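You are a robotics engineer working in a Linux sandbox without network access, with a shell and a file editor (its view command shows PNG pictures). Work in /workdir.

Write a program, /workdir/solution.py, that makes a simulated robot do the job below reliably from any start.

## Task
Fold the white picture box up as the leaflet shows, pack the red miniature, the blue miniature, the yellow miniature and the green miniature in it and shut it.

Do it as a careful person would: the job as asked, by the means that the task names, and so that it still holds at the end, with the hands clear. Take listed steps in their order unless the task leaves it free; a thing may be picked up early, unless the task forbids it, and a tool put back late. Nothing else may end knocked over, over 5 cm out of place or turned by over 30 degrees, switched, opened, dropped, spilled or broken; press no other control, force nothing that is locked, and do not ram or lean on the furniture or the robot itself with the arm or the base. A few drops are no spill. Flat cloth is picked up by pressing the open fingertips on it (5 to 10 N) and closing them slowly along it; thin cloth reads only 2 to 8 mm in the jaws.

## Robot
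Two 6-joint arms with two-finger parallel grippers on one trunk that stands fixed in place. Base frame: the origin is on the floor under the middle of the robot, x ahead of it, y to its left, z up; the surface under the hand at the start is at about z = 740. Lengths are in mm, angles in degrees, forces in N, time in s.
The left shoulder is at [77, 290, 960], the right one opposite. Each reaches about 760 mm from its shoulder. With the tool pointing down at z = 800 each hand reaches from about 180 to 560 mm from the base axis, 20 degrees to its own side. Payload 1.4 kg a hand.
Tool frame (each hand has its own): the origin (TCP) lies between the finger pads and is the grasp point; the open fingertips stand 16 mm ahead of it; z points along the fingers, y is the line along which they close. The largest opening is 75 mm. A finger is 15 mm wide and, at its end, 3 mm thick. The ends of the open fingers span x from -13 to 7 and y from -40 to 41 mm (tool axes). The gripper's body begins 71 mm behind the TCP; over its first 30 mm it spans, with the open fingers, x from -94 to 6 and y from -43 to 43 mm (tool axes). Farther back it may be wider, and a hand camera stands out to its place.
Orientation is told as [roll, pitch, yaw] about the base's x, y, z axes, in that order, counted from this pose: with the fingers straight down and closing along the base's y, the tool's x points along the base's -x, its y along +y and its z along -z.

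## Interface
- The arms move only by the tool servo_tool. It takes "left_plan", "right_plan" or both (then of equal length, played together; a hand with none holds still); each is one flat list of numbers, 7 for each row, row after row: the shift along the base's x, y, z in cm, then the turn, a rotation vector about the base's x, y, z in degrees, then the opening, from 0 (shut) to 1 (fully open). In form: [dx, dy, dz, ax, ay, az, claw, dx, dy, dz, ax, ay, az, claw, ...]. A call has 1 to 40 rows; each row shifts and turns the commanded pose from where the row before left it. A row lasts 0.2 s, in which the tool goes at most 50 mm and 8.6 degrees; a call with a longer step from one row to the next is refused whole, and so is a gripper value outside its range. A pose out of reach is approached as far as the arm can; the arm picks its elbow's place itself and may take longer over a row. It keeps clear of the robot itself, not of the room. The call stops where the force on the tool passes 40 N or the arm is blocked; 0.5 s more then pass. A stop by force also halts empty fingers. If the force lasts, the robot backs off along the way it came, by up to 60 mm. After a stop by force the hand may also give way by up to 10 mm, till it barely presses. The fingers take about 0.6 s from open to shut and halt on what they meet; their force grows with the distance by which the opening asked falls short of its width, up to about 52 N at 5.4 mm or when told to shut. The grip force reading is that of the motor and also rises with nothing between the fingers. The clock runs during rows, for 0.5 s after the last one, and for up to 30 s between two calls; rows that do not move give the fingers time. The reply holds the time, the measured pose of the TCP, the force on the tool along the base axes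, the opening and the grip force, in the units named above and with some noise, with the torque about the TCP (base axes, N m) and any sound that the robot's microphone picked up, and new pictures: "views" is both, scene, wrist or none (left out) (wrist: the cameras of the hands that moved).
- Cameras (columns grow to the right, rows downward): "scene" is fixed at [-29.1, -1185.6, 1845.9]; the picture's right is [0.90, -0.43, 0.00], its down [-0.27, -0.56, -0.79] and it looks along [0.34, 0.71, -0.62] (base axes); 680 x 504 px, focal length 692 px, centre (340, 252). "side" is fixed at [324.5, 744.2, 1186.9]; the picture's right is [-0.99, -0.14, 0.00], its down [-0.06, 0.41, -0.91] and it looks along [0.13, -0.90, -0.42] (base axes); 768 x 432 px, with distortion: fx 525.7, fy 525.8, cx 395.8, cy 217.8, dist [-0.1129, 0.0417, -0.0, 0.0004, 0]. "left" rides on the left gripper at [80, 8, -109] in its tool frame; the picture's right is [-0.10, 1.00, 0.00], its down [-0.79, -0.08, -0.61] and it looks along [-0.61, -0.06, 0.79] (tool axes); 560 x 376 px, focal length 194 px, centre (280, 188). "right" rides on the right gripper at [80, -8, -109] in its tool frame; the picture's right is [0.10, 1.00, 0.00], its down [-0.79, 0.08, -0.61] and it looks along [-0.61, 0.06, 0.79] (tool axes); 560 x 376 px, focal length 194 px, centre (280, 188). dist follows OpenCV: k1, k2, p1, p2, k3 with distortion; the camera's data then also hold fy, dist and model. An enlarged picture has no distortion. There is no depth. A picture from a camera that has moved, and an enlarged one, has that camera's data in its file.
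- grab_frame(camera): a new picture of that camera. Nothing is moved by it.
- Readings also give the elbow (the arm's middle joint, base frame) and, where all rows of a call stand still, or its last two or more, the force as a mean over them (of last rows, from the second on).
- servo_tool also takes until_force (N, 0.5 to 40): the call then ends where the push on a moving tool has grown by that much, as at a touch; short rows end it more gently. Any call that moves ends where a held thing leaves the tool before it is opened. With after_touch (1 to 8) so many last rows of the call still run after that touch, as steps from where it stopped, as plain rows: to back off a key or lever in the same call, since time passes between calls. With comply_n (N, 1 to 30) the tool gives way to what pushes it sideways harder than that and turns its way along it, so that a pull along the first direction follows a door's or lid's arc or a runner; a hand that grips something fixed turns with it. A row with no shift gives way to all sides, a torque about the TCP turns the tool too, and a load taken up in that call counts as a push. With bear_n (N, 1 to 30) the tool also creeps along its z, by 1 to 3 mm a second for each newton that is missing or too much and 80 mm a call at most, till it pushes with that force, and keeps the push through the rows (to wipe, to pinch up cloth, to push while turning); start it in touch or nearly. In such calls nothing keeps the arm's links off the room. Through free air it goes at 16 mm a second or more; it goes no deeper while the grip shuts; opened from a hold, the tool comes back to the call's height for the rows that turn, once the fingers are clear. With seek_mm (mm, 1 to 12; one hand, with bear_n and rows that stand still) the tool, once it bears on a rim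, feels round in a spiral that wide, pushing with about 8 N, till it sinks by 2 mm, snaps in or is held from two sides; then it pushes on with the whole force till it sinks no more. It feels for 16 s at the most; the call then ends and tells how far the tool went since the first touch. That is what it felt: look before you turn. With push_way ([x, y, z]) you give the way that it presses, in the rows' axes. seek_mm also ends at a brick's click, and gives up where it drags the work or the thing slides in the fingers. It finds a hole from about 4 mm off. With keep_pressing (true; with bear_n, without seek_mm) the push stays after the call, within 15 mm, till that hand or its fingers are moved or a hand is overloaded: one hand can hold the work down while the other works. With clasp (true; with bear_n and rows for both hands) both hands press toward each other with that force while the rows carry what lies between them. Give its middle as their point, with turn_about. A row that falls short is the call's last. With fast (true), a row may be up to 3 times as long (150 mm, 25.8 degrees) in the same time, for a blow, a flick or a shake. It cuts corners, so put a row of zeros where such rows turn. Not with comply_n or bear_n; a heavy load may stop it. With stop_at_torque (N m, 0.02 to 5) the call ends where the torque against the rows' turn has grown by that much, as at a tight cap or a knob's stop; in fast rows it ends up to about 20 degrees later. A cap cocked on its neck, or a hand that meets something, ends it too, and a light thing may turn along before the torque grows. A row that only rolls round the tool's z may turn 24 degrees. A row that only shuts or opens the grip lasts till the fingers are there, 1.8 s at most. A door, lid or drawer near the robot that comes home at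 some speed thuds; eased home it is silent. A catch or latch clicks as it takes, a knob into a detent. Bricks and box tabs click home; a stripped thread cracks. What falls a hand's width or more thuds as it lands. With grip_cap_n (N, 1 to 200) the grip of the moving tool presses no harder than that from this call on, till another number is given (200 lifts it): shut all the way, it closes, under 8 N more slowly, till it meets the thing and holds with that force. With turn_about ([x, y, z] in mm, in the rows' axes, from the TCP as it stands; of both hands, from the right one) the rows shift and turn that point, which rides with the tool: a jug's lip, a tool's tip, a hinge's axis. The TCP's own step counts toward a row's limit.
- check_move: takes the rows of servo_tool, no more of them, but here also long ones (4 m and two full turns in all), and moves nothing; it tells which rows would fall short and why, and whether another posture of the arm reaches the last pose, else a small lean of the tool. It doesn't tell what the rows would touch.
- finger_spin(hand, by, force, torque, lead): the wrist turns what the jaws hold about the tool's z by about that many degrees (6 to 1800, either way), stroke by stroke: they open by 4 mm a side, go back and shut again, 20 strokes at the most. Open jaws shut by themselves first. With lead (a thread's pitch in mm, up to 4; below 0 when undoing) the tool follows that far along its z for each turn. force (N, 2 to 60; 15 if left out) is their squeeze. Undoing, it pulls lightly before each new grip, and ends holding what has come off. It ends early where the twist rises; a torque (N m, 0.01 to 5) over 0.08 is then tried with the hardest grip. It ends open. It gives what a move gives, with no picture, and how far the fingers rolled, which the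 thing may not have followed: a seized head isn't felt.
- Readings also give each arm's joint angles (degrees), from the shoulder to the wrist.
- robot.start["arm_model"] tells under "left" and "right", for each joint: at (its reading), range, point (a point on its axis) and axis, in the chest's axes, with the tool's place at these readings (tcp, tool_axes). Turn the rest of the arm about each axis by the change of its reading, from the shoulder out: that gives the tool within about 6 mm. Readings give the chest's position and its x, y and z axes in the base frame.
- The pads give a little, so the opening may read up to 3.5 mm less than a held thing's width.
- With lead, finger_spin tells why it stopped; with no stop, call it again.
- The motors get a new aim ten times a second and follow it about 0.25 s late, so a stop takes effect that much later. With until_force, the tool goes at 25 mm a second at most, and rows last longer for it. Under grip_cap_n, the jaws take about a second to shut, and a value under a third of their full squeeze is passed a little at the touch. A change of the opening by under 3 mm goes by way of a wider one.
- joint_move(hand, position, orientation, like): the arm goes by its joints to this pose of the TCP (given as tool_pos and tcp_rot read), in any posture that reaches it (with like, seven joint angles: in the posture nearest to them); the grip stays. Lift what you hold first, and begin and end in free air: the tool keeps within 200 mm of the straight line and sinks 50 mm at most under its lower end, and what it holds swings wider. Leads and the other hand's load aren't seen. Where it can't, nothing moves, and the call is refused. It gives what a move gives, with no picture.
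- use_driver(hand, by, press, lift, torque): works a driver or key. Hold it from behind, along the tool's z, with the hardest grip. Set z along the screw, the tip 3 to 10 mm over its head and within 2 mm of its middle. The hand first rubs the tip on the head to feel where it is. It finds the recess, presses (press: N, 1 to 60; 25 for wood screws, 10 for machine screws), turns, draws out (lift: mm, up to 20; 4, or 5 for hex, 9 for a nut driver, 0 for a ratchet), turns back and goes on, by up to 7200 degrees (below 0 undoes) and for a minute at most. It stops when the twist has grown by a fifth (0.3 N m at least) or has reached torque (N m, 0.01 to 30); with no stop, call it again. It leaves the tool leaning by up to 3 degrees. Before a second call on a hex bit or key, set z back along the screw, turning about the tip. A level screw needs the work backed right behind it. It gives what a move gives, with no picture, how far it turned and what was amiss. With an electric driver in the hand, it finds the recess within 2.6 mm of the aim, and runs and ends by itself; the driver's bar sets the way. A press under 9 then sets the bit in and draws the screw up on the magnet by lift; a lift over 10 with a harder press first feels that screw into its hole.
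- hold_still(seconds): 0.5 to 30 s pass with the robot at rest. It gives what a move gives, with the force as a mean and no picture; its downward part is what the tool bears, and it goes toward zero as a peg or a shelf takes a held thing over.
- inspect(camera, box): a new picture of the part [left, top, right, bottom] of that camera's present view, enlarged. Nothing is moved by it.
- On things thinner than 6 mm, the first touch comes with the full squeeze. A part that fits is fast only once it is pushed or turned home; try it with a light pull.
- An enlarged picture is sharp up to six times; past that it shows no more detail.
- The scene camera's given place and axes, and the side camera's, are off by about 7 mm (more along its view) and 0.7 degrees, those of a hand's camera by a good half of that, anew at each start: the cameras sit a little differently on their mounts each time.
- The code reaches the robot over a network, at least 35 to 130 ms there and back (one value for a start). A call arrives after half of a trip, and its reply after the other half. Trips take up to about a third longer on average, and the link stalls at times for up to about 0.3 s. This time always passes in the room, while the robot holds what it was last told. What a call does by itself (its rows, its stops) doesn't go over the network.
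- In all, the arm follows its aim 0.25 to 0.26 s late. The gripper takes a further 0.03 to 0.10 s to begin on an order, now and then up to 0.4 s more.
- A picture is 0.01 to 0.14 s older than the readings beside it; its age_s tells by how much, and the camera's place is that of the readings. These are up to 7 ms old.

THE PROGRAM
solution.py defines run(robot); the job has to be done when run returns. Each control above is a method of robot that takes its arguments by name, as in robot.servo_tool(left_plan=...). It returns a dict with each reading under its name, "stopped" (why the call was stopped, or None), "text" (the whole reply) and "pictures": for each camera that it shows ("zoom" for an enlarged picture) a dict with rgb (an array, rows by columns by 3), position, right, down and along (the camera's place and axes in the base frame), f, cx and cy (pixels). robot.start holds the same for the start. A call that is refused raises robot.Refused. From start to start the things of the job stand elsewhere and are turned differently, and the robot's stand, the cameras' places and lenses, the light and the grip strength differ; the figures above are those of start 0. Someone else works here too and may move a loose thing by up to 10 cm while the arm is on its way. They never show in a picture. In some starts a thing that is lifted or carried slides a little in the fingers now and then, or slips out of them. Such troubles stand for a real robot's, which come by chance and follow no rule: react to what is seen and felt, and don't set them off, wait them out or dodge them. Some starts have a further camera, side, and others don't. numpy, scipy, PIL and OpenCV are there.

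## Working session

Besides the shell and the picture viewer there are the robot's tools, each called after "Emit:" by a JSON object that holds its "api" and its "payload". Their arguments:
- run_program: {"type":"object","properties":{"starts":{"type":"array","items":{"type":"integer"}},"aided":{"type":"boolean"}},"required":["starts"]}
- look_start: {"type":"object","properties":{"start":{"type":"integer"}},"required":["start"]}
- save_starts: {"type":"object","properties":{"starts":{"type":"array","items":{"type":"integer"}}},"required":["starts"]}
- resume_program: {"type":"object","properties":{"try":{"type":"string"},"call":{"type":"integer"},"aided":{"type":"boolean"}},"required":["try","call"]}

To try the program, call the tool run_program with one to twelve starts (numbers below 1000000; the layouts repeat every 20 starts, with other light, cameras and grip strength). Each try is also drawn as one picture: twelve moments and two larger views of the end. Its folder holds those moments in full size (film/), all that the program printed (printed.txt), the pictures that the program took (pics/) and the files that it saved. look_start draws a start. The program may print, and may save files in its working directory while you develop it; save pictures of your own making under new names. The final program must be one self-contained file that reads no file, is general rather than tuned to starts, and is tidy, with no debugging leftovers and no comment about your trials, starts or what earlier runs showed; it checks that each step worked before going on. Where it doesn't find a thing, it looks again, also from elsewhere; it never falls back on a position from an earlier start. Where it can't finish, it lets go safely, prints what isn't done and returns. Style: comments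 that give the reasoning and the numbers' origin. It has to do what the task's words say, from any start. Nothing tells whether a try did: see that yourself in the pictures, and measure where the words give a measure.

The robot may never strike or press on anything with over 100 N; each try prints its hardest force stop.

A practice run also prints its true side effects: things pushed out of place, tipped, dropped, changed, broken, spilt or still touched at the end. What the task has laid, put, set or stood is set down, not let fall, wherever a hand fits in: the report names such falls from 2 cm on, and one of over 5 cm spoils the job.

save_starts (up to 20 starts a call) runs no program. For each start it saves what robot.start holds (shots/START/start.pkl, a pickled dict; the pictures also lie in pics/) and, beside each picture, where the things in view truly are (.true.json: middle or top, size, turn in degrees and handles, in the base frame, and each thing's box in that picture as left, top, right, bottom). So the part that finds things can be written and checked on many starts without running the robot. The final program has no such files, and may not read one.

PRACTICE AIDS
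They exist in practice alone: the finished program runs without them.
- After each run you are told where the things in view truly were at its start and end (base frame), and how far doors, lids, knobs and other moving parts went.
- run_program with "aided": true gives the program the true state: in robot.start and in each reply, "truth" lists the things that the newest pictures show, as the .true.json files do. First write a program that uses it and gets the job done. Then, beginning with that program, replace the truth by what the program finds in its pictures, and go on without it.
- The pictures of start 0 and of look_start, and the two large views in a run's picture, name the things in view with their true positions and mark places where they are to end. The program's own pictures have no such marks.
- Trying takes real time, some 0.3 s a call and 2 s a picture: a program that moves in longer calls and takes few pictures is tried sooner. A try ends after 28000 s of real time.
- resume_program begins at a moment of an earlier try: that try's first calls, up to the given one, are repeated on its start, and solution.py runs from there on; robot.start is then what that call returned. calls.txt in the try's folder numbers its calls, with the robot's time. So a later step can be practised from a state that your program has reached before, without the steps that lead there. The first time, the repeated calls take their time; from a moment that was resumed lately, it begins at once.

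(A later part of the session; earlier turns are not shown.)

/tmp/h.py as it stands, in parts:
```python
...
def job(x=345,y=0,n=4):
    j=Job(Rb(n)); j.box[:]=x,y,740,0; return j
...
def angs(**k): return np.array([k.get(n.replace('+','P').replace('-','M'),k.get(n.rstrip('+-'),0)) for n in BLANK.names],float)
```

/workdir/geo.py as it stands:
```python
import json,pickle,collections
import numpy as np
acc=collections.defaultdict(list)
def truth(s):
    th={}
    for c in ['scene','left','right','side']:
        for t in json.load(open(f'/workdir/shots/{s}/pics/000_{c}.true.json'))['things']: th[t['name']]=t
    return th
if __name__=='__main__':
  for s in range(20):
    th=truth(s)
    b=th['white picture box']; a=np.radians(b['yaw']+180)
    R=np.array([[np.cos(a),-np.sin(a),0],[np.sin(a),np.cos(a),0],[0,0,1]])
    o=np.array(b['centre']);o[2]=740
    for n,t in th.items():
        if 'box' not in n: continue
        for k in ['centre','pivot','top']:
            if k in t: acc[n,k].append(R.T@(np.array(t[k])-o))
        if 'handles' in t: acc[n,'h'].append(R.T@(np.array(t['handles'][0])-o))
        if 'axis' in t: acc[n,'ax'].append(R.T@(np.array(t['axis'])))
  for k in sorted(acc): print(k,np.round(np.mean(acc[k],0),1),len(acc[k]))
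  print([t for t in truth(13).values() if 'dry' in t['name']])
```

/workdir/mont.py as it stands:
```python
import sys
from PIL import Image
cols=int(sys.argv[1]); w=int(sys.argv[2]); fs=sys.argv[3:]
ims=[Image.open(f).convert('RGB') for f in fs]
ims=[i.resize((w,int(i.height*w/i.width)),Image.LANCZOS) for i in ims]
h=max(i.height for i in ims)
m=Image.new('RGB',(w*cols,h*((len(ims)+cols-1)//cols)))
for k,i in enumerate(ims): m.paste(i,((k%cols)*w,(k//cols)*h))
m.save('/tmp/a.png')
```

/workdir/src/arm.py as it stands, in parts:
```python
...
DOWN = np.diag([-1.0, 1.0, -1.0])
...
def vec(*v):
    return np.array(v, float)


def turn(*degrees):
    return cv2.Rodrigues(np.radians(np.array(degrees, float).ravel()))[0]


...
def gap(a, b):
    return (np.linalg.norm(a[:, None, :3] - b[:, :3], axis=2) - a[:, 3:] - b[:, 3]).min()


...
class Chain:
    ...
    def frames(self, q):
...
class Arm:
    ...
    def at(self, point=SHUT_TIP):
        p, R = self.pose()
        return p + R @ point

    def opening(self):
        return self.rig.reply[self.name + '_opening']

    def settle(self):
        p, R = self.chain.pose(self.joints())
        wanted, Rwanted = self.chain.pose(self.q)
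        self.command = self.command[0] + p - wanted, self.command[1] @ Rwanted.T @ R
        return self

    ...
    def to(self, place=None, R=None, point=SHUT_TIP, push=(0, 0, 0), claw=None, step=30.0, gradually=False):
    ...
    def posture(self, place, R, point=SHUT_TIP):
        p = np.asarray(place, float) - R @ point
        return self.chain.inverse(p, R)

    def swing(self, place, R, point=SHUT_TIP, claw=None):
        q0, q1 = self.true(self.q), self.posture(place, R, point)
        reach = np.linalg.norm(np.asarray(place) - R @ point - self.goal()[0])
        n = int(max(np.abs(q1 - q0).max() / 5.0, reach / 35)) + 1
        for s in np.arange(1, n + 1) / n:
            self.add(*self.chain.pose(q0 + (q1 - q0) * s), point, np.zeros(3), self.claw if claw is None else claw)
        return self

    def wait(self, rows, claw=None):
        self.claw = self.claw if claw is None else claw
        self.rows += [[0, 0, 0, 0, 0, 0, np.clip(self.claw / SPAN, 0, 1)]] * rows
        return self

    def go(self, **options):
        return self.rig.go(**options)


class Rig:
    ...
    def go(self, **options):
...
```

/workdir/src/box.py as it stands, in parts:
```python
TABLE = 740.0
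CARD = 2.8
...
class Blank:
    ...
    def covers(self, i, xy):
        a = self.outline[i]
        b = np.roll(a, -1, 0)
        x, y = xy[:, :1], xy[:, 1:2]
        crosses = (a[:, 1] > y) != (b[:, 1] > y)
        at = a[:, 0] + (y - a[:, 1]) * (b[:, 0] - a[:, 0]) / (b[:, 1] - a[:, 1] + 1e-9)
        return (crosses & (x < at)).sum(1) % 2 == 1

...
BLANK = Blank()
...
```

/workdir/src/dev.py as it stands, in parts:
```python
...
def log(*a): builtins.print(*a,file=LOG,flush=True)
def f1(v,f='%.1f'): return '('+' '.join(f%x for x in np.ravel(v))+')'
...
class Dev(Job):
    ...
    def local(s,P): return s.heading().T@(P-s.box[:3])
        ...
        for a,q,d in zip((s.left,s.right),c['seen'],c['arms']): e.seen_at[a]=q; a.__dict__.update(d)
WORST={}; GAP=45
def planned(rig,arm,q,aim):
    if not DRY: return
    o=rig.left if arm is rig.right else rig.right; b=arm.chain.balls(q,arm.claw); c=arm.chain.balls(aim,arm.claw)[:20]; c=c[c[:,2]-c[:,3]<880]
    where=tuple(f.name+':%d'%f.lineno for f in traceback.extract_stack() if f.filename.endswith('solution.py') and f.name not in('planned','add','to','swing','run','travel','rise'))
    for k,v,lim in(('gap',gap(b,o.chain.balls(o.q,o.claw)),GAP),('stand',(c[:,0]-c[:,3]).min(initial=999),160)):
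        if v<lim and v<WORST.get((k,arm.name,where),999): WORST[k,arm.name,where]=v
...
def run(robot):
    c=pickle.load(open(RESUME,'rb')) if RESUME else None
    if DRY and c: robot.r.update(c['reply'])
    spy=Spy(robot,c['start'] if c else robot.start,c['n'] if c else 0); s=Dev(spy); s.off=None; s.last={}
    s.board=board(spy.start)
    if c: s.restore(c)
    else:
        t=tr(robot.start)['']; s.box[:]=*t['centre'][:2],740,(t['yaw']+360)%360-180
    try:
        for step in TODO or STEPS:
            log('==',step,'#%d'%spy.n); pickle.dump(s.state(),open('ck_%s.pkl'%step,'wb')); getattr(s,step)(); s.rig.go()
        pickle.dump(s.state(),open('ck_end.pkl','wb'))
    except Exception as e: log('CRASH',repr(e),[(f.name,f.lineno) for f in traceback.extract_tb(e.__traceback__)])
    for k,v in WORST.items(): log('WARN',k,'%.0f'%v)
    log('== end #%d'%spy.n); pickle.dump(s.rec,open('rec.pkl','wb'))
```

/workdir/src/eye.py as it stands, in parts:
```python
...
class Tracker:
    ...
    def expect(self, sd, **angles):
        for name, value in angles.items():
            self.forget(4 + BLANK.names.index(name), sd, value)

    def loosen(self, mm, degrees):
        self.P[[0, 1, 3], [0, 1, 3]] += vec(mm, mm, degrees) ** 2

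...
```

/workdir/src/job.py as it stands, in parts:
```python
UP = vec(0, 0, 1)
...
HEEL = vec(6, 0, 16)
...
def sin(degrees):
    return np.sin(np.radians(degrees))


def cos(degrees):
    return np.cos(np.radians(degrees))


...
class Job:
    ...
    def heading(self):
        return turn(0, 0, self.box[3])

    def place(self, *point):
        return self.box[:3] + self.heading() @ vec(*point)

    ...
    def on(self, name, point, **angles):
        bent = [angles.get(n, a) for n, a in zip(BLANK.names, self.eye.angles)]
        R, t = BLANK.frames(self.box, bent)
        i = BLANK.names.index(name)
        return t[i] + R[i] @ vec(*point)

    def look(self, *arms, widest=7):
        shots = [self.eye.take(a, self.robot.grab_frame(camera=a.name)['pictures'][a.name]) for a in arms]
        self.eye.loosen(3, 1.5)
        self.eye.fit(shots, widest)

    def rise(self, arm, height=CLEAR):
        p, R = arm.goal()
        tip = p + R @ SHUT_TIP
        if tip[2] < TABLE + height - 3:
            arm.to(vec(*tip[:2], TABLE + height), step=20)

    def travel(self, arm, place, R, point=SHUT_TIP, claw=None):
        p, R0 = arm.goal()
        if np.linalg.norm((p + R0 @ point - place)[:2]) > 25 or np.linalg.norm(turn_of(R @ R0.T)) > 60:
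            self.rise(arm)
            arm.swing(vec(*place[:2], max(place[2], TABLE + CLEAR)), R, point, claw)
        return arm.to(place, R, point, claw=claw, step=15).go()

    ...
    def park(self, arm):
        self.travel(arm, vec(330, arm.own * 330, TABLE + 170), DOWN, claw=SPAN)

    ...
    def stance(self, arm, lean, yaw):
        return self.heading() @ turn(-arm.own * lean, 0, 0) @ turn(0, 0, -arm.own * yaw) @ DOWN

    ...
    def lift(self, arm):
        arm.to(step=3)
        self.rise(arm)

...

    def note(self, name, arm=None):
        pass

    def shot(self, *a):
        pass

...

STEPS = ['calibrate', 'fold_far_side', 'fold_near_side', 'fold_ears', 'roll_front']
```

Emit:
{"api": "resume_program", "payload": {"try": "064_start4", "call": 346, "aided": true}}

```text
start 4: the program ran to its end; ended at 617 s after 33 calls; force stops 0; side effects: flat box front is still touched; flat box inner is still touched; flat box left side is still touched; picture: runs/065_start4/film.png
truly, at the start (base frame, mm): white picture box middle [328.0, 4.0, 741.0], turned 170.0 degrees; red miniature middle [573.0, -113.0, 754.0], turned 85.0 degrees; white picture box inside top [327.0, 3.0, 743.0], turned 170.0 degrees; blue miniature middle [585.0, -31.0, 754.0], turned 80.0 degrees; yellow miniature middle [596.0, 50.0, 754.0], turned 83.0 degrees; green miniature middle [607.0, 131.0, 754.0], turned 79.0 degrees; white picture box back wall middle [308.0, -110.0, 741.0], turned to -0.0 degrees (shut 90.0, open 0.0); white picture box inner wall middle [355.0, 164.0, 741.0], turned to 0.0 degrees (shut 90.0, open 0.0); white picture box wall top middle [351.0, 142.0, 741.0], turned to 0.0 degrees (shut 90.0, open 0.0); white picture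 box front wall middle [347.0, 119.0, 741.0], turned to -0.0 degrees (shut 90.0, open 0.0); white picture box left back ear middle [417.0, -128.0, 741.0], turned to 0.0 degrees (shut 90.0, open 0.0); white picture box lid middle [289.0, -220.0, 741.0], turned to 0.0 degrees (shut 90.0, open 0.0); white picture box right back ear middle [199.0, -91.0, 741.0], turned to 0.0 degrees (shut 90.0, open 0.0); white picture box right front ear middle [238.0, 139.0, 741.0], turned to 0.0 degrees (shut 90.0, open 0.0); white picture box left front ear middle [457.0, 101.0, 741.0], turned to 0.0 degrees (shut 90.0, open 0.0); white picture box left lid wing middle [389.0, -239.0, 741.0], turned to 0.0 degrees (shut 90.0, open 0.0)
truly, at the end (base frame, mm): white picture box middle [386.0, -15.0, 742.0], turned 176.0 degrees; red miniature middle [573.0, -113.0, 754.0], turned 85.0 degrees; white picture box inside top [386.0, -17.0, 743.0], turned 176.0 degrees; blue miniature middle [585.0, -31.0, 754.0], turned 80.0 degrees; yellow miniature middle [596.0, 50.0, 754.0], turned 83.0 degrees; green miniature middle [607.0, 131.0, 754.0], turned 79.0 degrees; white picture box left front ear middle [460.0, 73.0, 762.0], turned to 89.7 degrees (shut 90.0, open 0.0); white picture box inner wall middle [392.0, 74.0, 763.0], turned to 101.5 degrees (shut 90.0, open 0.0); white picture box front wall middle [393.0, 81.0, 761.0], turned to 89.5 degrees (shut 90.0, open 0.0); white picture box wall top middle [393.0, 78.0, 781.0], turned to 77.7 degrees (shut 90.0, open 0.0); white picture box right front ear middle [325.0, 83.0, 762.0], turned to 89.6 degrees (shut 90.0, open 0.0); white picture box right side middle [294.0, -9.0, 761.0], turned to 88.1 degrees (shut 90.0, open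 0.0); white picture box left side middle [478.0, -22.0, 761.0], turned to 88.1 degrees (shut 90.0, open 0.0); drying board middle [590.0, 9.0, 743.0], turned 82.0 degrees; white picture box right back ear middle [309.0, -108.0, 762.0], turned to 77.1 degrees (shut 90.0, open 0.0); white picture box left back ear middle [450.0, -120.0, 762.0], turned to 70.8 degrees (shut 90.0, open 0.0)
truly, parts that move: white picture box back wall turns from 90 (shut) to 0 (open) degrees: -0 at the start, -0 to 3.4 on the way, 3.4 at the end; white picture box inner wall turns from 90 (shut) to 0 (open) degrees: 0 at the start, 0 to 109.6 on the way, 101.5 at the end; white picture box wall top turns from 90 (shut) to 0 (open) degrees: 0 at the start, 0 to 97.6 on the way, 77.7 at the end; white picture box front wall turns from 90 (shut) to 0 (open) degrees: -0 at the start, -1.4 to 90.8 on the way, 89.5 at the end; white picture box left back ear turns from 90 (shut) to 0 (open) degrees: 0 at the start, 0 to 71.2 on the way, 70.8 at the end; white picture box lid turns from 90 (shut) to 0 (open) degrees: 0 at the start, -1.9 to 0 on the way, -1.9 at the end; white picture box right back ear turns from 90 (shut) to 0 (open) degrees: 0 at the start, 0 to 77.5 on the way, 77.1 at the end; white picture box right front ear turns from 90 (shut) to 0 (open) degrees: 0 at the start, 0 to 90.2 on the way, 89.6 at the end
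```

```bash
cd /workdir && ./lg 4 52
```

```text
== ex2 #346
v000 #348 r 234/395 (365 -9 740 -2) off (-5 11 2) front=90 top=70 inner=108 lid=-2 ear+=90 heel+=71 back=3 ear-=90 side+=88 side-=88 heel-=77
    front=90 top=71 inner=110 side+=88 o8.9/6.0 g25 e (1 -2 -7) push (0 0 -8) F (3 -4 2)
      B (-16.6 87.6 8.6) (89.9 70.6 109.6 87.8)
    front=91 top=74 inner=107 side+=88 o9.6/6.0 g29 e (0 -3 -7) push (0 0 -12) F (-3 6 9)
      B (-14.7 85.3 6.7) (90.7 73.7 106.6 88.0)
    front=91 top=77 inner=103 side+=88 o10.6/6.0 g35 e (3 -16 -7) push (0 0 -12) F (-2 5 8)
      B (-11.5 71.9 6.2) (90.7 77.4 103.1 88.2)
    front=90 top=77 inner=103 side+=88 o8.9/6.0 g26 e (5 -8 -7) push (0 0 -12) F (2 -4 6)
      B (-10.4 80.9 7.9) (89.6 77.2 103.3 88.2)
    front=90 top=77 inner=103 side+=88 o8.9/6.0 g26 e (4 -5 -6) push (0 0 -12) F (4 -4 6)
      B (-10.8 83.7 8.6) (89.6 77.2 103.3 88.2)
    front=90 top=77 inner=103 side+=88 o8.9/6.0 g26 e (4 -5 -7) push (0 0 -12) F (-3 2 8)
      B (-11.4 83.6 6.7) (89.6 77.2 103.3 88.2)
    front=89 top=77 inner=101 side+=88 o12.0/12.0 g0 e (2 -0 -7) push (0 0 -4) F (-4 1 1)
      B (57.4 87.0 6.7) (89.4 77.4 101.3 88.1)
    front=90 top=78 inner=102 side+=88 o9.1/7.0 g16 e (4 -0 -8) push (0 0 -4) F (7 -2 2)
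      B (58.5 88.1 6.3) (89.6 77.9 102.5 88.1)
== ex3 #365
  >> 366 the right forearm leant on something, up to 8 N
  jump (16.0 5.0 0.0)
v001 #367 r 53/93 (382 -2 740 -3) off (-4 13 1) top=78 inner=102
  >> 368 right hand OOR: row 1 (row 1: the arm would meet the other arm; short by 8.0 mm and 1.0 degrees)
    front=90 top=78 inner=102 side+=88 o0.0/0.0 g42 e (-18 -10 14) push (0 0 -8) F (-1 0 0)
      R (-88.0 81.3 58.3) (89.6 77.9 102.5 88.2)
    front=90 top=78 inner=102 side+=88 o0.0/0.0 g43 e (-26 -28 -0) push (0 0 -16) F (-1 2 3)
      R (-96.0 63.0 43.7) (89.6 77.9 102.5 88.2)
    front=90 top=78 inner=102 side+=88 o0.0/0.0 g42 e (-28 -30 -2) push (0 0 -24) F (3 5 9)
      R (-97.9 61.0 42.0) (89.6 77.9 102.5 88.2)
  >> 374 right hand OOR: row 1 (row 1: the arm would meet the robot's body; short by 6.0 mm and 1.0 degrees)
    front=90 top=78 inner=102 side+=88 o0.0/0.0 g42 e (-28 -30 -2) push (0 0 -30) F (2 5 9)
      R (-97.9 60.6 41.7) (89.6 77.9 102.5 88.2)
v002 zoom side
    front=90 top=78 inner=102 side+=88 o0.0/0.0 g42 e (-28 -31 -2) push (0 0 -30) F (3 5 10)
      R (-97.9 60.2 42.0) (89.5 77.6 101.5 88.1)
  >> 379 right hand OOR: row 6 (row 6: the arm would meet the other arm; short by 18.0 mm and 3.0 degrees)
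CRASH Unreachable('left joints [26. 69. 31. 90. 81. 22.]') [('run', 1076), ('ex3', 1105), ('rise', 675), ('to', 189), ('add', 169)]
== end #379
```

```bash
cd /workdir && cat > src/x.py <<'E'
def ex3(self):
        arm, holder = self.left, self.right
        ALL='front top inner side+'
        def tell(): self.note(ALL); log('      B',f1(self.local(arm.at(vec(0,-arm.opening()/2,16)))),f1([self.robot.truth.get(k,0) for k in ALL.split()]))
        for o in (12,16,22,30,50): arm.wait(5,claw=o).go(); tell()
        arm.to(step=3).wait(1, claw=70)
        arm.to(self.place(55,93,75),self.heading()@DOWN)
        self.rig.go()
        self.look(arm, holder); self.shot('side')
        self.rig.reply=self.robot.hold_still(seconds=20); tell()
        self.travel(arm,self.place(0,30,60),self.heading()@turn(20,0,0)@turn(0,0,-90)@DOWN); self.shot('left')
        self.travel(holder,self.place(0,-120,60),self.heading()@turn(20,0,0)@turn(0,0,90)@DOWN); self.shot('right')
Dev.ex3=ex3
E
./mk 4 065 ex3 ex3; sed -i 's/self.travel(arm,self.place(0,30,60),self.heading()@turn(20,0,0)@turn(0,0,-90)@DOWN); self.shot(.left.)/self.park(arm)/; s/self.place(0,-120,60)/self.place(0,10,50)/' src/x.py; ./mk 4 065 ex3 ex3
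```

```text
resume try 065_start4 call 365
dry ok
      B (58.5 85.2 6.3) (89.6 77.9 102.5 88.1)
      B (58.5 83.2 6.3) (89.6 77.9 102.5 88.1)
      B (58.5 80.2 6.3) (89.6 77.9 102.5 88.1)
      B (58.5 76.2 6.3) (89.6 77.9 102.5 88.1)
      B (58.4 67.7 6.4) (89.6 77.9 102.5 88.1)
      B (56.5 54.1 85.9) (89.6 77.9 102.5 88.1)
WARN ('gap', 'right', ('ex3:1092',)) -53
== end #382
resume try 065_start4 call 365
dry ok
== ex3 #365
      B (58.5 85.2 6.3) (89.6 77.9 102.5 88.1)
      B (58.5 83.2 6.3) (89.6 77.9 102.5 88.1)
      B (58.5 80.2 6.3) (89.6 77.9 102.5 88.1)
      B (58.5 76.2 6.3) (89.6 77.9 102.5 88.1)
      B (58.4 67.7 6.4) (89.6 77.9 102.5 88.1)
      B (56.5 54.1 85.9) (89.6 77.9 102.5 88.1)
== end #382
```

Emit:
{"api": "resume_program", "payload": {"try": "065_start4", "call": 365, "aided": true}}

```text
start 4: the program ran to its end; ended at 639 s after 19 calls; force stops 0; side effects: none; picture: runs/066_start4/film.png
truly, at the start (base frame, mm): white picture box middle [328.0, 4.0, 741.0], turned 170.0 degrees; red miniature middle [573.0, -113.0, 754.0], turned 85.0 degrees; white picture box inside top [327.0, 3.0, 743.0], turned 170.0 degrees; blue miniature middle [585.0, -31.0, 754.0], turned 80.0 degrees; yellow miniature middle [596.0, 50.0, 754.0], turned 83.0 degrees; green miniature middle [607.0, 131.0, 754.0], turned 79.0 degrees; white picture box back wall middle [308.0, -110.0, 741.0], turned to -0.0 degrees (shut 90.0, open 0.0); white picture box inner wall middle [355.0, 164.0, 741.0], turned to 0.0 degrees (shut 90.0, open 0.0); white picture box wall top middle [351.0, 142.0, 741.0], turned to 0.0 degrees (shut 90.0, open 0.0); white picture box front wall middle [347.0, 119.0, 741.0], turned to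 -0.0 degrees (shut 90.0, open 0.0); white picture box left back ear middle [417.0, -128.0, 741.0], turned to 0.0 degrees (shut 90.0, open 0.0); white picture box lid middle [289.0, -220.0, 741.0], turned to 0.0 degrees (shut 90.0, open 0.0); white picture box right back ear middle [199.0, -91.0, 741.0], turned to 0.0 degrees (shut 90.0, open 0.0); white picture box right front ear middle [238.0, 139.0, 741.0], turned to 0.0 degrees (shut 90.0, open 0.0); white picture box left front ear middle [457.0, 101.0, 741.0], turned to 0.0 degrees (shut 90.0, open 0.0); white picture box left lid wing middle [389.0, -239.0, 741.0], turned to 0.0 degrees (shut 90.0, open 0.0)
truly, at the end (base frame, mm): white picture box middle [384.0, -17.0, 741.0], turned 175.0 degrees; red miniature middle [573.0, -113.0, 754.0], turned 85.0 degrees; white picture box inside top [384.0, -19.0, 743.0], turned 175.0 degrees; blue miniature middle [585.0, -31.0, 754.0], turned 80.0 degrees; yellow miniature middle [596.0, 50.0, 754.0], turned 83.0 degrees; green miniature middle [607.0, 131.0, 754.0], turned 79.0 degrees; white picture box right side middle [293.0, -9.0, 761.0], turned to 88.1 degrees (shut 90.0, open 0.0); white picture box wall top middle [393.0, 76.0, 781.0], turned to 77.4 degrees (shut 90.0, open 0.0); white picture box inner wall middle [393.0, 72.0, 763.0], turned to 101.3 degrees (shut 90.0, open 0.0); white picture box front wall middle [394.0, 79.0, 761.0], turned to 89.4 degrees (shut 90.0, open 0.0); white picture box left side middle [476.0, -26.0, 761.0], turned to 88.1 degrees (shut 90.0, open 0.0); white picture box right back ear middle [305.0, -109.0, 762.0], turned to 77.1 degrees (shut 90.0, open 0.0); white picture box left front ear middle [461.0, 69.0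, 762.0], turned to 89.5 degrees (shut 90.0, open 0.0); white picture box back wall middle [374.0, -133.0, 743.0], turned to 3.0 degrees (shut 90.0, open 0.0); white picture box left back ear middle [446.0, -124.0, 762.0], turned to 70.8 degrees (shut 90.0, open 0.0); drying board middle [590.0, 9.0, 743.0], turned 82.0 degrees
truly, parts that move: white picture box back wall turns from 90 (shut) to 0 (open) degrees: -0 at the start, -0 to 3.4 on the way, 3 at the end; white picture box inner wall turns from 90 (shut) to 0 (open) degrees: 0 at the start, 0 to 109.6 on the way, 101.3 at the end; white picture box wall top turns from 90 (shut) to 0 (open) degrees: 0 at the start, 0 to 77.9 on the way, 77.4 at the end; white picture box front wall turns from 90 (shut) to 0 (open) degrees: -0 at the start, -0 to 90.7 on the way, 89.4 at the end; white picture box left back ear turns from 90 (shut) to 0 (open) degrees: 0 at the start, 0 to 70.9 on the way, 70.8 at the end; white picture box lid turns from 90 (shut) to 0 (open) degrees: 0 at the start, -2.1 to 0 on the way, -2.1 at the end; white picture box right back ear turns from 90 (shut) to 0 (open) degrees: 0 at the start, 0 to 77.1 on the way, 77.1 at the end; white picture box right front ear turns from 90 (shut) to 0 (open) degrees: 0 at the start, 0 to 90 on the way, 89.5 at the end
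```

```bash
cd /workdir && ./lg 4 52
```

```text
== ex3 #365
    front=89 top=77 inner=101 side+=88 o12.0/12.0 g0 e (3 -0 -8) push (0 0 -4) F (-9 4 1)
      B (58.0 86.8 5.9) (89.4 77.4 101.3 88.1)
    front=89 top=77 inner=101 side+=88 o16.1/16.0 g0 e (3 -0 -8) push (0 0 -4) F (6 -4 3)
      B (57.9 84.9 5.5) (89.4 77.4 101.3 88.1)
    front=89 top=77 inner=101 side+=88 o22.1/22.0 g0 e (2 0 -9) push (0 0 -4) F (1 -3 1)
      B (57.0 82.2 5.0) (89.4 77.4 101.3 88.1)
    front=89 top=77 inner=101 side+=88 o30.2/30.0 g0 e (2 0 -9) push (0 0 -4) F (0 -1 2)
      B (57.0 78.3 5.0) (89.4 77.4 101.3 88.1)
    front=89 top=77 inner=101 side+=88 o50.2/50.0 g0 e (3 1 -9) push (0 0 -4) F (-0 -1 2)
      B (57.3 68.5 4.7) (89.4 77.4 101.3 88.1)
  jump (14.0 3.0 -1.0)
v001 #378 lr 340/542 (380 -7 740 -3) off (-4 10 2) front=89 top=77 inner=101 lid=-2 ear+=90 heel+=71 back=3 ear-=90 side+=88 side-=88 heel-=77
v002 zoom side
    front=89 top=77 inner=101 side+=88 o70.1/70.0 g0 e (0 1 -1) push (0 0 0) F (4 -1 -1)
      B (37.8 58.8 76.1) (89.4 77.4 101.3 88.1)
v003 zoom right
== end #384
```

```bash
cd /workdir
python3 mont.py 2 700 runs/066_start4/v002.jpg runs/066_start4/v003.jpg
```

```text
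(no output)
```

View /tmp/a.png

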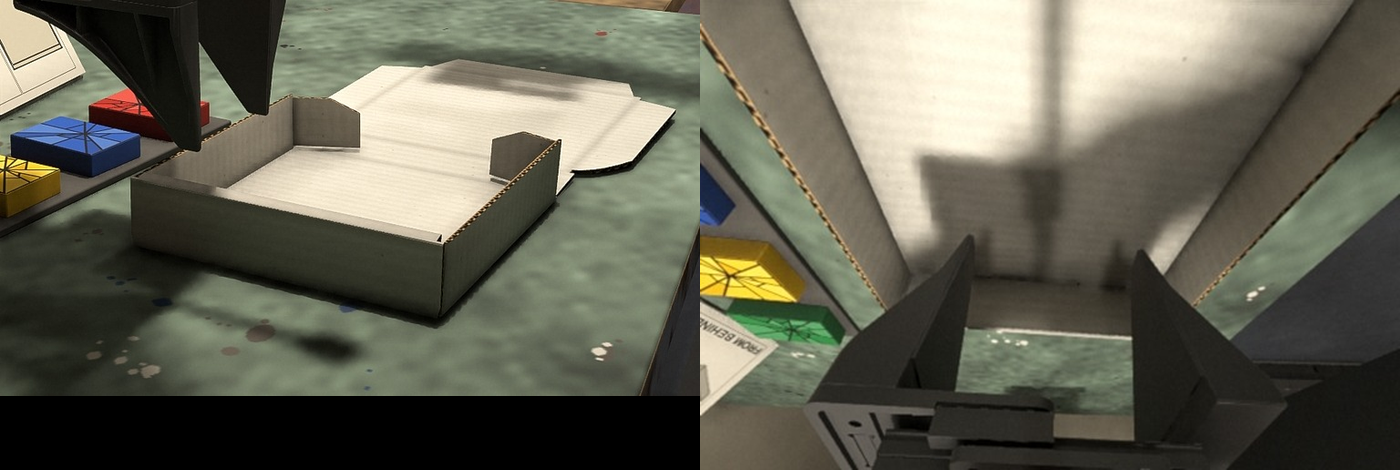

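View /workdir/start0/pics/000_scene.png

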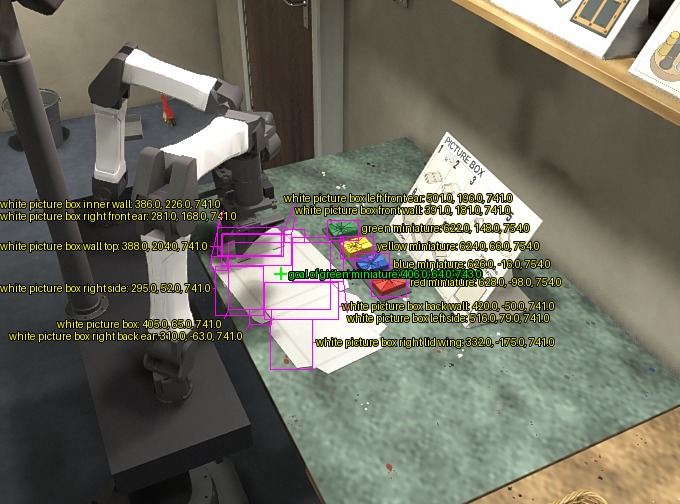

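```bash
cd /workdir && python3 - <<'E'
import pickle,numpy as np
s=pickle.load(open('shots/4/start.pkl','rb'))
m=s['arm_model']['right']
for k,v in m.items(): print(k,np.round(v,2).tolist())
E
cat dry.py
```

```text
at [32.52, 18.01, 0.0, 89.72, 72.01, 89.64, 32.24]
range [[-148.0, 173.0], [-88.0, 118.0], [0.0, 0.0], [2.0, 175.0], [-88.0, 88.0], [2.0, 178.0], [-118.0, 118.0]]
point [[60.0, -300.0, -40.9], [76.9, -289.2, 0.0], [76.9, -289.2, 0.0], [145.7, -245.4, 251.1], [357.9, -110.1, 233.6], [391.5, -88.7, 159.8], [358.2, -109.7, 124.3]]
axis [[0.0, 0.0, 1.0], [-0.54, 0.84, 0.0], [0.0, 0.0, 0.0], [-0.54, 0.84, 0.0], [-0.54, 0.84, 0.0], [-0.84, -0.54, -0.0], [0.0, 0.01, -1.0]]
"""offline reach check: python3 dry.py START  (a robot that just follows its rows)"""
import pickle,sys,runpy,os,io,contextlib,numpy as np
from scipy.spatial.transform import Rotation as Rot
st=pickle.load(open(f'/workdir/shots/{sys.argv[1]}/start.pkl','rb'))
import geo; st["truth"]=list(geo.truth(int(sys.argv[1])).values())
os.makedirs('/tmp/dry',exist_ok=True); os.chdir('/tmp/dry')
m=runpy.run_path('/workdir/solution.py')
D=np.diag([-1.,1,-1])
class Fake:
    class Refused(Exception): pass
    def __init__(s):
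        s.start=st; s.r=dict(st); s.r['pictures']=dict(st['pictures'],zoom=st['pictures']['scene']); s.r['text']=''
        s.ch={h:m['Chain'](st['arm_model'][h],np.array([0,0,960.])) for h in('left','right')}
    def servo_tool(s,**k):
        r=dict(s.r)
        for h in('left','right'):
            if h+'_plan' not in k: continue
            p=np.array(r[h+'_tool_pos']);R=Rot.from_euler('xyz',r[h+'_tcp_rot'],degrees=True).as_matrix()@D
            q=np.array(r[h+'_joint angles'])[[0,1,3,4,5,6]]
            for row in np.reshape(k[h+'_plan'],(-1,7)):
                p=p+row[:3]*10; R=m['turn'](row[3:6])@R; q=s.ch[h].solve(p,R,q)
            r[h+'_tool_pos']=p.tolist(); r[h+'_tcp_rot']=Rot.from_matrix(R@D).as_euler('xyz',degrees=True).tolist(); r[h+'_joint angles']=np.insert(q,2,0).tolist(); r[h+'_opening']=row[6]*75+3*(row[6]<.55); r[h+'_grasp_force']=15*(row[6]<.55)
        s.r=r; return r
    def __getattr__(s,n): return lambda **k:s.r
with contextlib.redirect_stdout(io.StringIO()): m['run'](Fake())
print('dry ok')Traceback (most recent call last):
  File "<stdin>", line 4, in <module>
    return _wrapfunc(a, 'round', decimals=decimals, out=out)
    return _wrapit(obj, method, *args, **kwds)
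    result = getattr(arr, method)(*args, **kwds)
numpy._core._exceptions._UFuncOutputCastingError: Cannot cast ufunc 'multiply' output from dtype('float64') to dtype('bool') with casting rule 'same_kind'
```

```bash
cd /workdir && cat > /tmp/s2.py <<'E'
exec(open('/tmp/h.py').read())
j=job(360,0,4); Rr=j.right
def wingpose(j,side,th,back,lid,out,lean):
    a=angs(side=88,ear=90,heel=75,front=90,top=90,inner=90,back=back,lid=lid); a[BLANK.names.index('wing+' if side>0 else 'wing-')]=th
    R,t=BLANK.frames(j.box,a); i=BLANK.names.index('wing+' if side>0 else 'wing-')
    p=t[i]+R[i]@vec(side*108,-290,1.4)
    z=vec(side*-sin(lean),cos(lean),0); x=vec(-side*cos(lean),-sin(lean),0)*out   # out=1: slanted side outward
    return p,R[i]@np.c_[x,np.cross(z,x),z],R,t
for y in (-60,0,60,120):
  for psi in (0,-20):
    for back,lid in ((50,15),(50,40)):
        j.box[:]=360,y,740,psi; o=[]
        for side,out,lean in ((1,1,0),(1,1,20),(-1,1,0),(-1,1,20),(-1,-1,25)):
            ok=[]
            for th in range(0,171,10):
                p,R,_,_=wingpose(j,side,th,back,lid,out,lean)
                try: q=Rr.posture(p,R); ok.append(th)
                except Unreachable: pass
            o.append('%s..%s'%(ok[0],ok[-1]) if ok else '-')
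        print(y,psi,back+lid,o)
E
python3 /tmp/s2.py
```

```text
-60 0 65 ['0..120', '70..130', '60..170', '40..170', '0..110']
-60 0 90 ['50..140', '100..140', '30..170', '10..170', '0..70']
-60 -20 65 ['0..140', '0..150', '10..170', '0..170', '0..60']
-60 -20 90 ['0..160', '110..160', '0..170', '0..170', '0..30']
0 0 65 ['0..130', '80..140', '40..170', '20..170', '0..90']
0 0 90 ['90..140', '120..150', '20..170', '10..90', '0..60']
0 -20 65 ['0..150', '0..160', '0..170', '0..170', '0..40']
0 -20 90 ['0..160', '120..170', '0..170', '0..170', '0..30']
60 0 65 ['0..130', '90..150', '30..170', '10..170', '0..70']
60 0 90 ['120..150', '130..160', '10..170', '0..70', '0..50']
60 -20 65 ['0..160', '0..170', '0..170', '0..170', '0..20']
60 -20 90 ['0..170', '140..170', '0..170', '0..170', '0..20']
120 0 65 ['0..140', '100..150', '20..170', '0..170', '0..60']
120 0 90 ['160..160', '140..160', '10..170', '0..50', '0..50']
120 -20 65 ['0..170', '0..170', '0..170', '0..170', '0..20']
120 -20 90 ['140..170', '150..170', '0..170', '0..20', '0..20']
```

```bash
cd /workdir && cat > /tmp/s3.py <<'E'
exec(open('/tmp/h.py').read())
j=job(360,0,4); Rr=j.right
def flappose(j,th,back,lid,flip,lean):
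    a=angs(side=88,ear=90,heel=75,front=90,top=90,inner=90,back=back,lid=lid,flap=th)
    R,t=BLANK.frames(j.box,a); i=BLANK.names.index('flap')
    p=t[i]+R[i]@vec(0,-330,1.4)
    z=vec(sin(lean),cos(lean),0); x=vec(-cos(lean),sin(lean),0)*flip
    return p,R[i]@np.c_[x,np.cross(z,x),z],R,t
for y in (0,100,200):
  for psi in (20,0,-20,-40):
    for back,lid in ((50,10),(20,0)):
        j.box[:]=360,y,740,psi; o=[]
        for flip,lean in ((1,-20),(1,0),(1,20),(1,40),(-1,0),(-1,30)):
            ok=[]
            for th in range(0,171,10):
                p,R,_,_=flappose(j,th,back,lid,flip,lean)
                try: q=Rr.posture(p,R); ok.append(th)
                except Unreachable: pass
            o.append('%s..%s'%(ok[0],ok[-1]) if ok else '-')
        print(y,psi,back+lid,o)
E
python3 /tmp/s3.py
```

```text
0 20 60 ['-', '20..70', '0..110', '0..120', '-', '-']
0 20 20 ['-', '40..150', '20..150', '0..140', '-', '-']
0 0 60 ['-', '0..50', '0..80', '0..100', '-', '-']
0 0 20 ['30..110', '10..130', '0..150', '0..150', '0..0', '160..160']
0 -20 60 ['0..30', '0..50', '0..60', '0..70', '-', '0..70']
0 -20 20 ['0..120', '0..130', '0..140', '0..150', '0..130', '90..150']
0 -40 60 ['0..40', '0..40', '0..40', '10..40', '0..40', '0..50']
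0 -40 20 ['0..130', '0..130', '0..130', '80..130', '0..130', '0..140']
100 20 60 ['-', '-', '0..90', '0..120', '-', '-']
100 20 20 ['-', '30..120', '0..150', '0..150', '-', '-']
100 0 60 ['-', '0..40', '0..60', '0..80', '-', '-']
100 0 20 ['10..90', '0..120', '0..130', '0..150', '-', '140..150']
100 -20 60 ['0..30', '0..40', '0..50', '0..50', '10..40', '0..50']
100 -20 20 ['0..100', '0..110', '30..120', '50..130', '80..120', '50..130']
100 -40 60 ['0..40', '0..40', '0..40', '-', '0..40', '0..30']
100 -40 20 ['40..120', '40..110', '50..110', '90..100', '40..110', '0..110']
200 20 60 ['-', '-', '0..50', '0..110', '-', '-']
200 20 20 ['-', '20..80', '0..130', '0..160', '-', '-']
200 0 60 ['0..0', '0..20', '0..40', '0..60', '-', '-']
200 0 20 ['0..70', '0..100', '0..120', '10..130', '-', '130..130']
200 -20 60 ['0..20', '0..30', '0..40', '0..40', '0..30', '0..40']
200 -20 20 ['0..90', '0..100', '30..100', '30..110', '30..100', '30..110']
200 -40 60 ['0..40', '0..30', '0..30', '-', '0..30', '0..20']
200 -40 20 ['30..110', '30..100', '70..100', '-', '10..100', '0..90']
```

```bash
cd /workdir
python3 - <<'E'
s=open('src/job.py').read()
new='''    def seat(self):
        arm = self.left
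        R = self.stance(arm, 0, 90)
        self.travel(arm, self.place(0, 91, 58), R, claw=0)
        self.look(arm)
        arm.settle().to(self.place(0, 91, 44), step=4).to(push=-UP * 28).wait(10).go()
        self.note('front top inner side+')
        self.lift(arm)
        self.rig.go()

    def front_grip(self, height=16, tipped=0):
        tip = turn(-tipped, 0, 0)
        return self.place(*(vec(0, 98, 0) + tip @ vec(0, -5, height))), self.heading() @ tip @ DOWN

    def take_front(self):
        self.travel(self.left, *self.front_grip(60), claw=36)
        self.look(self.left)
        self.left.settle().to(*self.front_grip(), step=8).wait(1, claw=6).go()

    def shift(self, x, y, yaw):
        self.left.to(*self.front_grip(18), step=8)
        self.box[[0, 1, 3]] = x, y, yaw
        self.left.to(*self.front_grip(18), step=8).to(*self.front_grip()).to(push=-UP * 14).go()
        self.eye.loosen(4, 2)

    def raise_lid(self):
        arm = self.right
        def pose(bent):
            back = min(bent, 90)
            return (self.on('lid', (0, np.interp(bent, (30, 70), (-332, -295)), -2), back=back, lid=bent - back),
                    self.heading() @ turn(np.interp(bent, (55, 120), (55, 35)), 0, 0) @ DOWN)
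        self.take_front()
        self.shift(360, 20, 0)
        place, R = pose(1.5)
        back = self.heading() @ vec(0, -45, 0)
        self.travel(arm, place + back + UP * 20, R, claw=0)
        self.look(arm, self.left)
        arm.settle().to(place + back, step=8)
        self.left.to(*self.front_grip(16, 9), step=3).go()
        self.shot('side', (0, -150, 20), 160)
        arm.to(place, step=8).go()
        self.left.to(*self.front_grip(), step=3).to(push=-UP * 14).go()
        self.note('back lid flap top', arm)
        for bent in range(10, 126, 5):
            arm.to(*pose(bent), step=20)
        self.rig.go()
        self.rig.reply = self.robot.hold_still(seconds=10)
        self.note('back lid flap top', arm); self.shot('side', (0, -50, 80), 160)
        for bent in range(115, 40, -10):
            arm.to(*pose(bent), step=20)
        self.rig.go()
        self.eye.expect(6, back=50, lid=12)
        self.look(arm, self.left)

    def edge_grip(self, name, point, out, lean, **angles):
        bent = [angles.get(n, a) for n, a in zip(BLANK.names, self.eye.angles)]
        R, t = BLANK.frames(self.box, bent)
        i = BLANK.names.index(name)
        z, x = vec(-out * sin(lean), cos(lean), 0), vec(-out * cos(lean), -sin(lean), 0)
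        return t[i] + R[i] @ vec(*point, CARD / 2), R[i] @ np.c_[x, np.cross(z, x), z]

    def fold_wing(self, name):
        arm, side = self.right, 1 if name.endswith('+') else -1
        def pose(angle, off=0):
            return self.edge_grip(name, (side * (110 + off * sin(15)), -285 - off * cos(15)), side, 15, **{name: angle})
        start = self.angle(name)
        self.travel(arm, *pose(start, 85), claw=50)
        arm.to(*pose(start, 45)).go()
        self.look(arm)
        arm.settle().to(*pose(start), step=10).wait(1, claw=0).go()
        self.note('back lid flap ' + name, arm)
        for angle in np.arange(start + 10, 156, 7):
            arm.to(*pose(angle))
        arm.to(*pose(152)).go()
        self.rig.reply = self.robot.hold_still(seconds=15)
        self.note('back lid flap ' + name, arm); self.shot('right')
        for angle in range(145, 84, -10):
            arm.to(*pose(angle))
        arm.wait(1, claw=22).to(*pose(85, 85), step=15).go()
        self.eye.expect(8, **{name: 85})
        self.look(arm)

    def fold_wings(self):
        self.right.to(self.right.at() + vec(0, -40, 90)).go()
        self.shift(350, 20, -20)
        for name in ('wing+', 'wing-'):
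            self.fold_wing(name)

    def fold_flap(self):
        arm = self.right
        back, lid = self.angle('back'), self.angle('lid')
        def pose(angle, lowered=0, off=0):
            return self.edge_grip('flap', (-off * sin(30), -329 - off * cos(30)), 1, -30, flap=angle,
                                  back=back - lowered * 0.7, lid=lid - lowered * 0.3)
        self.shift(360, 20, -5)
        self.travel(arm, *pose(0, 0, 60), claw=50)
        self.look(arm)
        back, lid = self.angle('back'), self.angle('lid')
        arm.settle().to(*pose(0), step=10).wait(1, claw=0).go()
        for angle in range(8, 129, 8):
            arm.to(*pose(angle, min(35, angle / 2)))
        self.rig.go()
        self.rig.reply = self.robot.hold_still(seconds=10)
        self.note('back lid flap', arm); self.shot('side', (0, -150, 60), 160)
        for angle in range(120, 71, -8):
            arm.to(*pose(angle, (angle - 70) * 0.6))
        arm.wait(1, claw=25).to(*pose(72, 0, 60), step=15).go()
        self.eye.expect(8, flap=72)
        self.look(arm)

    def leave_front(self):
        self.left.to(step=3).wait(1, claw=30)
        self.rise(self.left)
        self.rig.go()

    def shut(self):
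        arm, horn = self.right, self.left
        def pose(bent):
            back = min(bent, 90)
            return (self.on('lid', (0, -235, -2), back=back, lid=bent - back),
                    self.heading() @ turn(np.interp(bent, (55, 170), (55, 20)), 0, 0) @ DOWN)
        R, corner = self.stance(horn, 28, -90), vec(-6, 0, 16)
        R, corner = self.stance(horn, 28, 90), HEEL
        start = self.angle('back') + self.angle('lid')
        self.travel(horn, self.place(0, 94, 58), R, corner, claw=0)
        self.travel(arm, *pose(start - 15), claw=0)
        self.look(horn, arm)
        horn.settle().to(self.place(0, 94, 42), point=corner, step=4).to(point=corner, push=-UP * 16).go()
        for bent in np.arange(start - 10, 125, 6):
            arm.to(*pose(bent), step=15)
        for bent, push in ((130, 2), (138, 3), (146, 3), (154, 4), (162, 6), (168, 8), (172, 10), (174, 12)):
            arm.to(*pose(bent), push=self.heading() @ vec(0, sin(bent), cos(bent)) * push, step=5).go()
            self.note('back lid flap wing+ wing-', arm)
            if bent in (146, 168, 174): self.shot('side')
        self.lift(horn)
        self.rig.go()
        arm.to(*pose(180), push=-UP * 20, step=4).wait(25).go()
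        self.note('back lid flap wing+ wing-', arm); self.shot('side')
        self.lift(arm)
        self.rig.go()
        self.look(arm, horn)
        self.rig.reply = self.robot.hold_still(seconds=20)
        self.note('back lid flap wing+ wing-', arm); self.shot('side')

    def note(self, name, arm=None):'''
s=s.replace("    def note(self, name, arm=None):",new)
s=s.replace("'roll_front']","'roll_front', 'seat', 'raise_lid', 'fold_wings', 'fold_flap', 'leave_front', 'shut']")
open('src/job.py','w').write(s)
E
cp src/x.py /tmp/x_old.py; cat > src/x.py <<'E'
def pre(self): self.park(self.right)
Dev.pre=pre
E
./mk 4 066 end pre seat raise_lid fold_wings fold_flap leave_front shut
```

```text
resume try 066_start4 call 384
dry ok
== pre #384
== seat #385
== raise_lid #390
== fold_wings #407
CRASH Unreachable('right joints [-21.  27.  89.  89.  38. -30.]') [('run', 1220), ('fold_wings', 105
== end #407
```

```bash
cd /workdir && python3 - <<'E'
s=open('src/job.py').read()
s=s.replace("        self.right.to(self.right.at() + vec(0, -40, 90)).go()\n","        self.right.swing(vec(330, -350, TABLE + 260), turn(20, 0, 0) @ DOWN).go()\n")
s=s.replace("        R, corner = self.stance(horn, 28, -90), vec(-6, 0, 16)\n        R, corner = self.stance(horn, 28, 90), HEEL\n","        R, corner = self.stance(horn, 48, 90), HEEL\n")
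open('src/job.py','w').write(s)
d=open('src/dev.py').read()
d=d.replace("log('CRASH',repr(e),[(f.name,f.lineno) for f in traceback.extract_tb(e.__traceback__)])","log('CRASH',repr(e)); [log('  at',f.name,f.line[:90]) for f in traceback.extract_tb(e.__traceback__)[1:4]]")
d=d.replace("f.name+':%d'%f.lineno for f","f.line[:70] for f")
open('src/dev.py','w').write(d)
E
sed -i 's/tail -8 | cut -c1-100/grep -v "^==" | tail -12 | cut -c1-170/' mk
./mk 4 066 end pre seat raise_lid fold_wings fold_flap leave_front shut
```

```text
resume try 066_start4 call 384
dry ok
CRASH Unreachable('joints [-20.  16.  81.  90.  71. -21.]')
  at fold_wings self.right.swing(vec(330, -350, TABLE + 260), turn(20, 0, 0) @ DOWN).go()
  at swing q0, q1 = self.true(self.q), self.posture(place, R, point)
  at posture return self.chain.inverse(p, R)
```

```bash
cd /workdir && python3 - <<'E'
s=open('src/job.py').read()
s=s.replace("        self.right.swing(vec(330, -350, TABLE + 260), turn(20, 0, 0) @ DOWN).go()\n","        self.right.swing(*self.beyond(-30)).swing(*self.beyond(10)).go()\n")
s=s.replace("    def fold_wing(self, name):","""    def beyond(self, height):
        return self.on('lid', (0, -400, height)), self.heading() @ turn(35, 0, 0) @ DOWN

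    def fold_wing(self, name):""")
s=s.replace("        self.travel(arm, *pose(start, 85), claw=50)\n","        arm.swing(*pose(start, 85), claw=50)\n")
s=s.replace("        self.travel(arm, *pose(0, 0, 60), claw=50)\n","        arm.swing(*pose(0, 0, 60), claw=50).go()\n")
s=s.replace("        self.travel(arm, *pose(start - 15), claw=0)\n","        arm.swing(*self.beyond(10)).swing(*self.beyond(-40), claw=0).swing(*pose(start - 15)).go()\n")
open('src/job.py','w').write(s)
d=open('src/dev.py').read()
d=d.replace("    for k,v,lim in(('gap'","""    card=999
    if any(f.name=='swing' for f in traceback.extract_stack()):
        R,t=JOB[0].eye.frames(); P=np.vstack([np.einsum('ij,nj->ni',R[i],g)+t[i] for i,g in enumerate(GRID)]); card=gap(b,np.c_[P,np.zeros(len(P))])
    for k,v,lim in(('card',card,12),('gap'""")
d=d.replace("WORST={}; GAP=45","""WORST={}; GAP=45; JOB=[]
def grid(i):
    o=BLANK.outline[i]; lo,hi=o.min(0),o.max(0)
    g=np.array([(x,y) for x in np.linspace(lo[0]+.1,hi[0]-.1,int((hi[0]-lo[0])/10)+2) for y in np.linspace(lo[1]+.1,hi[1]-.1,int((hi[1]-lo[1])/10)+2)]); g=g[BLANK.covers(i,g)]
    return np.c_[g,np.full(len(g),1.4)]
GRID=[grid(i) for i in range(15)]""")
d=d.replace("s.off=None; s.last={}","s.off=None; s.last={}; JOB.append(s)")
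open('src/dev.py','w').write(d)
E
./mk 4 066 end pre seat raise_lid fold_wings fold_flap leave_front shut
```

```text
resume try 066_start4 call 384
dry ok
CRASH Unreachable('joints [-6. 31. 71. 88. 60.  7.]')
  at fold_wings self.fold_wing(name)
  at fold_wing arm.swing(*pose(start, 85), claw=50)
  at swing q0, q1 = self.true(self.q), self.posture(place, R, point)
```

```bash
cd /workdir && cat > /tmp/s4.py <<'E'
exec(open('/tmp/h.py').read())
j=job(360,0,4); Rr=j.right
def room(p,R):
    try: return Rr.chain.room(Rr.posture(p,R))
    except Unreachable: return 0
for side in (1,-1):
  res=[]
  for x in (310,350):
   for y in (-60,0,60,120):
    for psi in (0,-12,-24,-36):
     for lean in (5,15):
        j.box[:]=x,y,740,psi; w=[]
        for T in (50,66):
            j.eye.angles[:]=angs(side=88,ear=90,heel=75,front=90,top=90,inner=90,back=50,lid=T-50)
            name='wing+' if side>0 else 'wing-'
            for th,off in ((0,45),(0,0),(40,0),(85,45),(152,0)):
                w.append(room(*j.edge_grip(name,(side*(110+off*sin(lean)),-285-off*cos(lean)),side,lean,**{name:th})))
                if w[-1]==0: break
            if w[-1]==0: break
        if min(w)>2: res.append((round(min(w)),x,y,psi,lean))
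  print(side,sorted(res)[::-1][:24])
E
python3 /tmp/s4.py
```

```text
1 [(28, 350, 120, -36, 5), (27, 350, 120, -24, 5), (26, 310, 120, -24, 5), (24, 310, 120, -36, 5), (22, 310, 60, -24, 5), (21, 350, 60, -24, 5), (21, 350, 60, -36, 5), (21, 310, 60, -36, 15), (20, 310, 120, -36, 15), (19, 350, 60, -36, 15), (18, 350, 120, -36, 15), (18, 350, 0, -36, 15), (18, 350, 0, -36, 5), (18, 310, 60, -24, 15), (18, 310, 60, -36, 5), (17, 310, 120, -12, 5), (17, 310, 120, -24, 15), (16, 350, 60, -24, 15), (16, 310, 0, -36, 15), (15, 310, 0, -36, 5), (14, 350, -60, -36, 15), (14, 310, 0, -24, 15), (14, 310, -60, -36, 15), (13, 350, 120, -12, 5)]
-1 [(28, 350, 120, -36, 5), (25, 310, 120, -36, 5), (22, 310, 120, -24, 5), (21, 350, 0, -36, 15), (20, 350, 120, -24, 15), (20, 350, 120, -24, 5), (20, 350, 60, -36, 15), (20, 350, 60, -36, 5), (20, 310, 120, -24, 15), (20, 310, 60, -24, 15), (20, 310, 60, -36, 15), (18, 310, 60, -36, 5), (18, 310, 0, -36, 15), (17, 350, 120, -36, 15), (17, 350, 0, -36, 5), (17, 310, 120, -36, 15), (15, 350, 60, -24, 15), (15, 350, -60, -36, 15), (15, 310, 0, -24, 15), (14, 310, 60, -24, 5), (14, 310, 0, -36, 5), (13, 350, 120, -12, 5), (13, 310, 120, -12, 15), (13, 310, -60, -36, 15)]
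```

```bash
cd /workdir && python3 - <<'E'
s=open('src/job.py').read()
a=s.index("    def beyond(self"); b=s.index("    def fold_flap")
s=s[:a]+'''    def beyond(self, height, x=0):
        return self.on('lid', (x, -375, height)), self.heading() @ turn(45, 0, 0) @ DOWN

    def fold_wing(self, name):
        arm, side = self.right, 1 if name.endswith('+') else -1
        def pose(angle, off=0):
            return self.edge_grip(name, (side * (110 + off * sin(10)), -285 - off * cos(10)), side, 10, **{name: angle})
        start = self.angle(name)
        behind = self.on('lid', (0, 0, -50)) - self.on('lid', (0, 0, 0))
        place, R = pose(start, 50)
        arm.swing(place + behind, R, claw=50).to(place).go()
        self.look(arm)
        arm.settle().to(*pose(start), step=10).wait(1, claw=0).go()
        self.note('back lid flap ' + name, arm)
        for angle in np.arange(start + 10, 150, 7):
            arm.to(*pose(angle))
        arm.to(*pose(152)).go()
        self.rig.reply = self.robot.hold_still(seconds=15)
        self.note('back lid flap ' + name, arm); self.shot('right')
        for angle in range(145, 84, -10):
            arm.to(*pose(angle))
        arm.wait(1, claw=22).to(*pose(85, 80), step=15).go()
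        self.eye.expect(8, **{name: 85})
        self.look(arm)
        arm.to(pose(85, 80)[0] + behind * 1.6).go()

    def fold_wings(self):
        self.right.swing(*self.beyond(-90)).go()
        self.shift(325, 80, -28)
        for name in ('wing+', 'wing-'):
            self.fold_wing(name)

'''+s[b:]
s=s.replace("        self.shift(360, 20, -5)\n        arm.swing(*pose(0, 0, 60), claw=50).go()\n","        arm.swing(*self.beyond(-90)).go()\n        self.shift(350, 40, -5)\n        arm.swing(*self.beyond(-30), claw=50).swing(*pose(0, 0, 55)).go()\n")
s=s.replace("arm.swing(*self.beyond(10)).swing(*self.beyond(-40), claw=0).swing(*pose(start - 15)).go()","arm.swing(*self.beyond(20)).swing(*self.beyond(-60), claw=0).swing(*pose(start - 15)).go()")
open('src/job.py','w').write(s)
E
./mk 4 066 end pre seat raise_lid fold_wings fold_flap leave_front shut
```

```text
resume try 066_start4 call 384
dry ok
CRASH Unreachable('right joints [ 52.  27.  85.  91. 135.  57.]')
  at fold_flap arm.wait(1, claw=25).to(*pose(72, 0, 60), step=15).go()
  at to self.add(start + (place - start) * s - Rs @ point, Rs, point, push0 + (push - push0) * s,
  at add raise Unreachable('%s joints %s' % (self.name, np.round(aim)))
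WARN ('card', 'right', ('self.fold_wing(name)', 'arm.swing(place + behind, R, claw=50).to(place).go()')) -0
```

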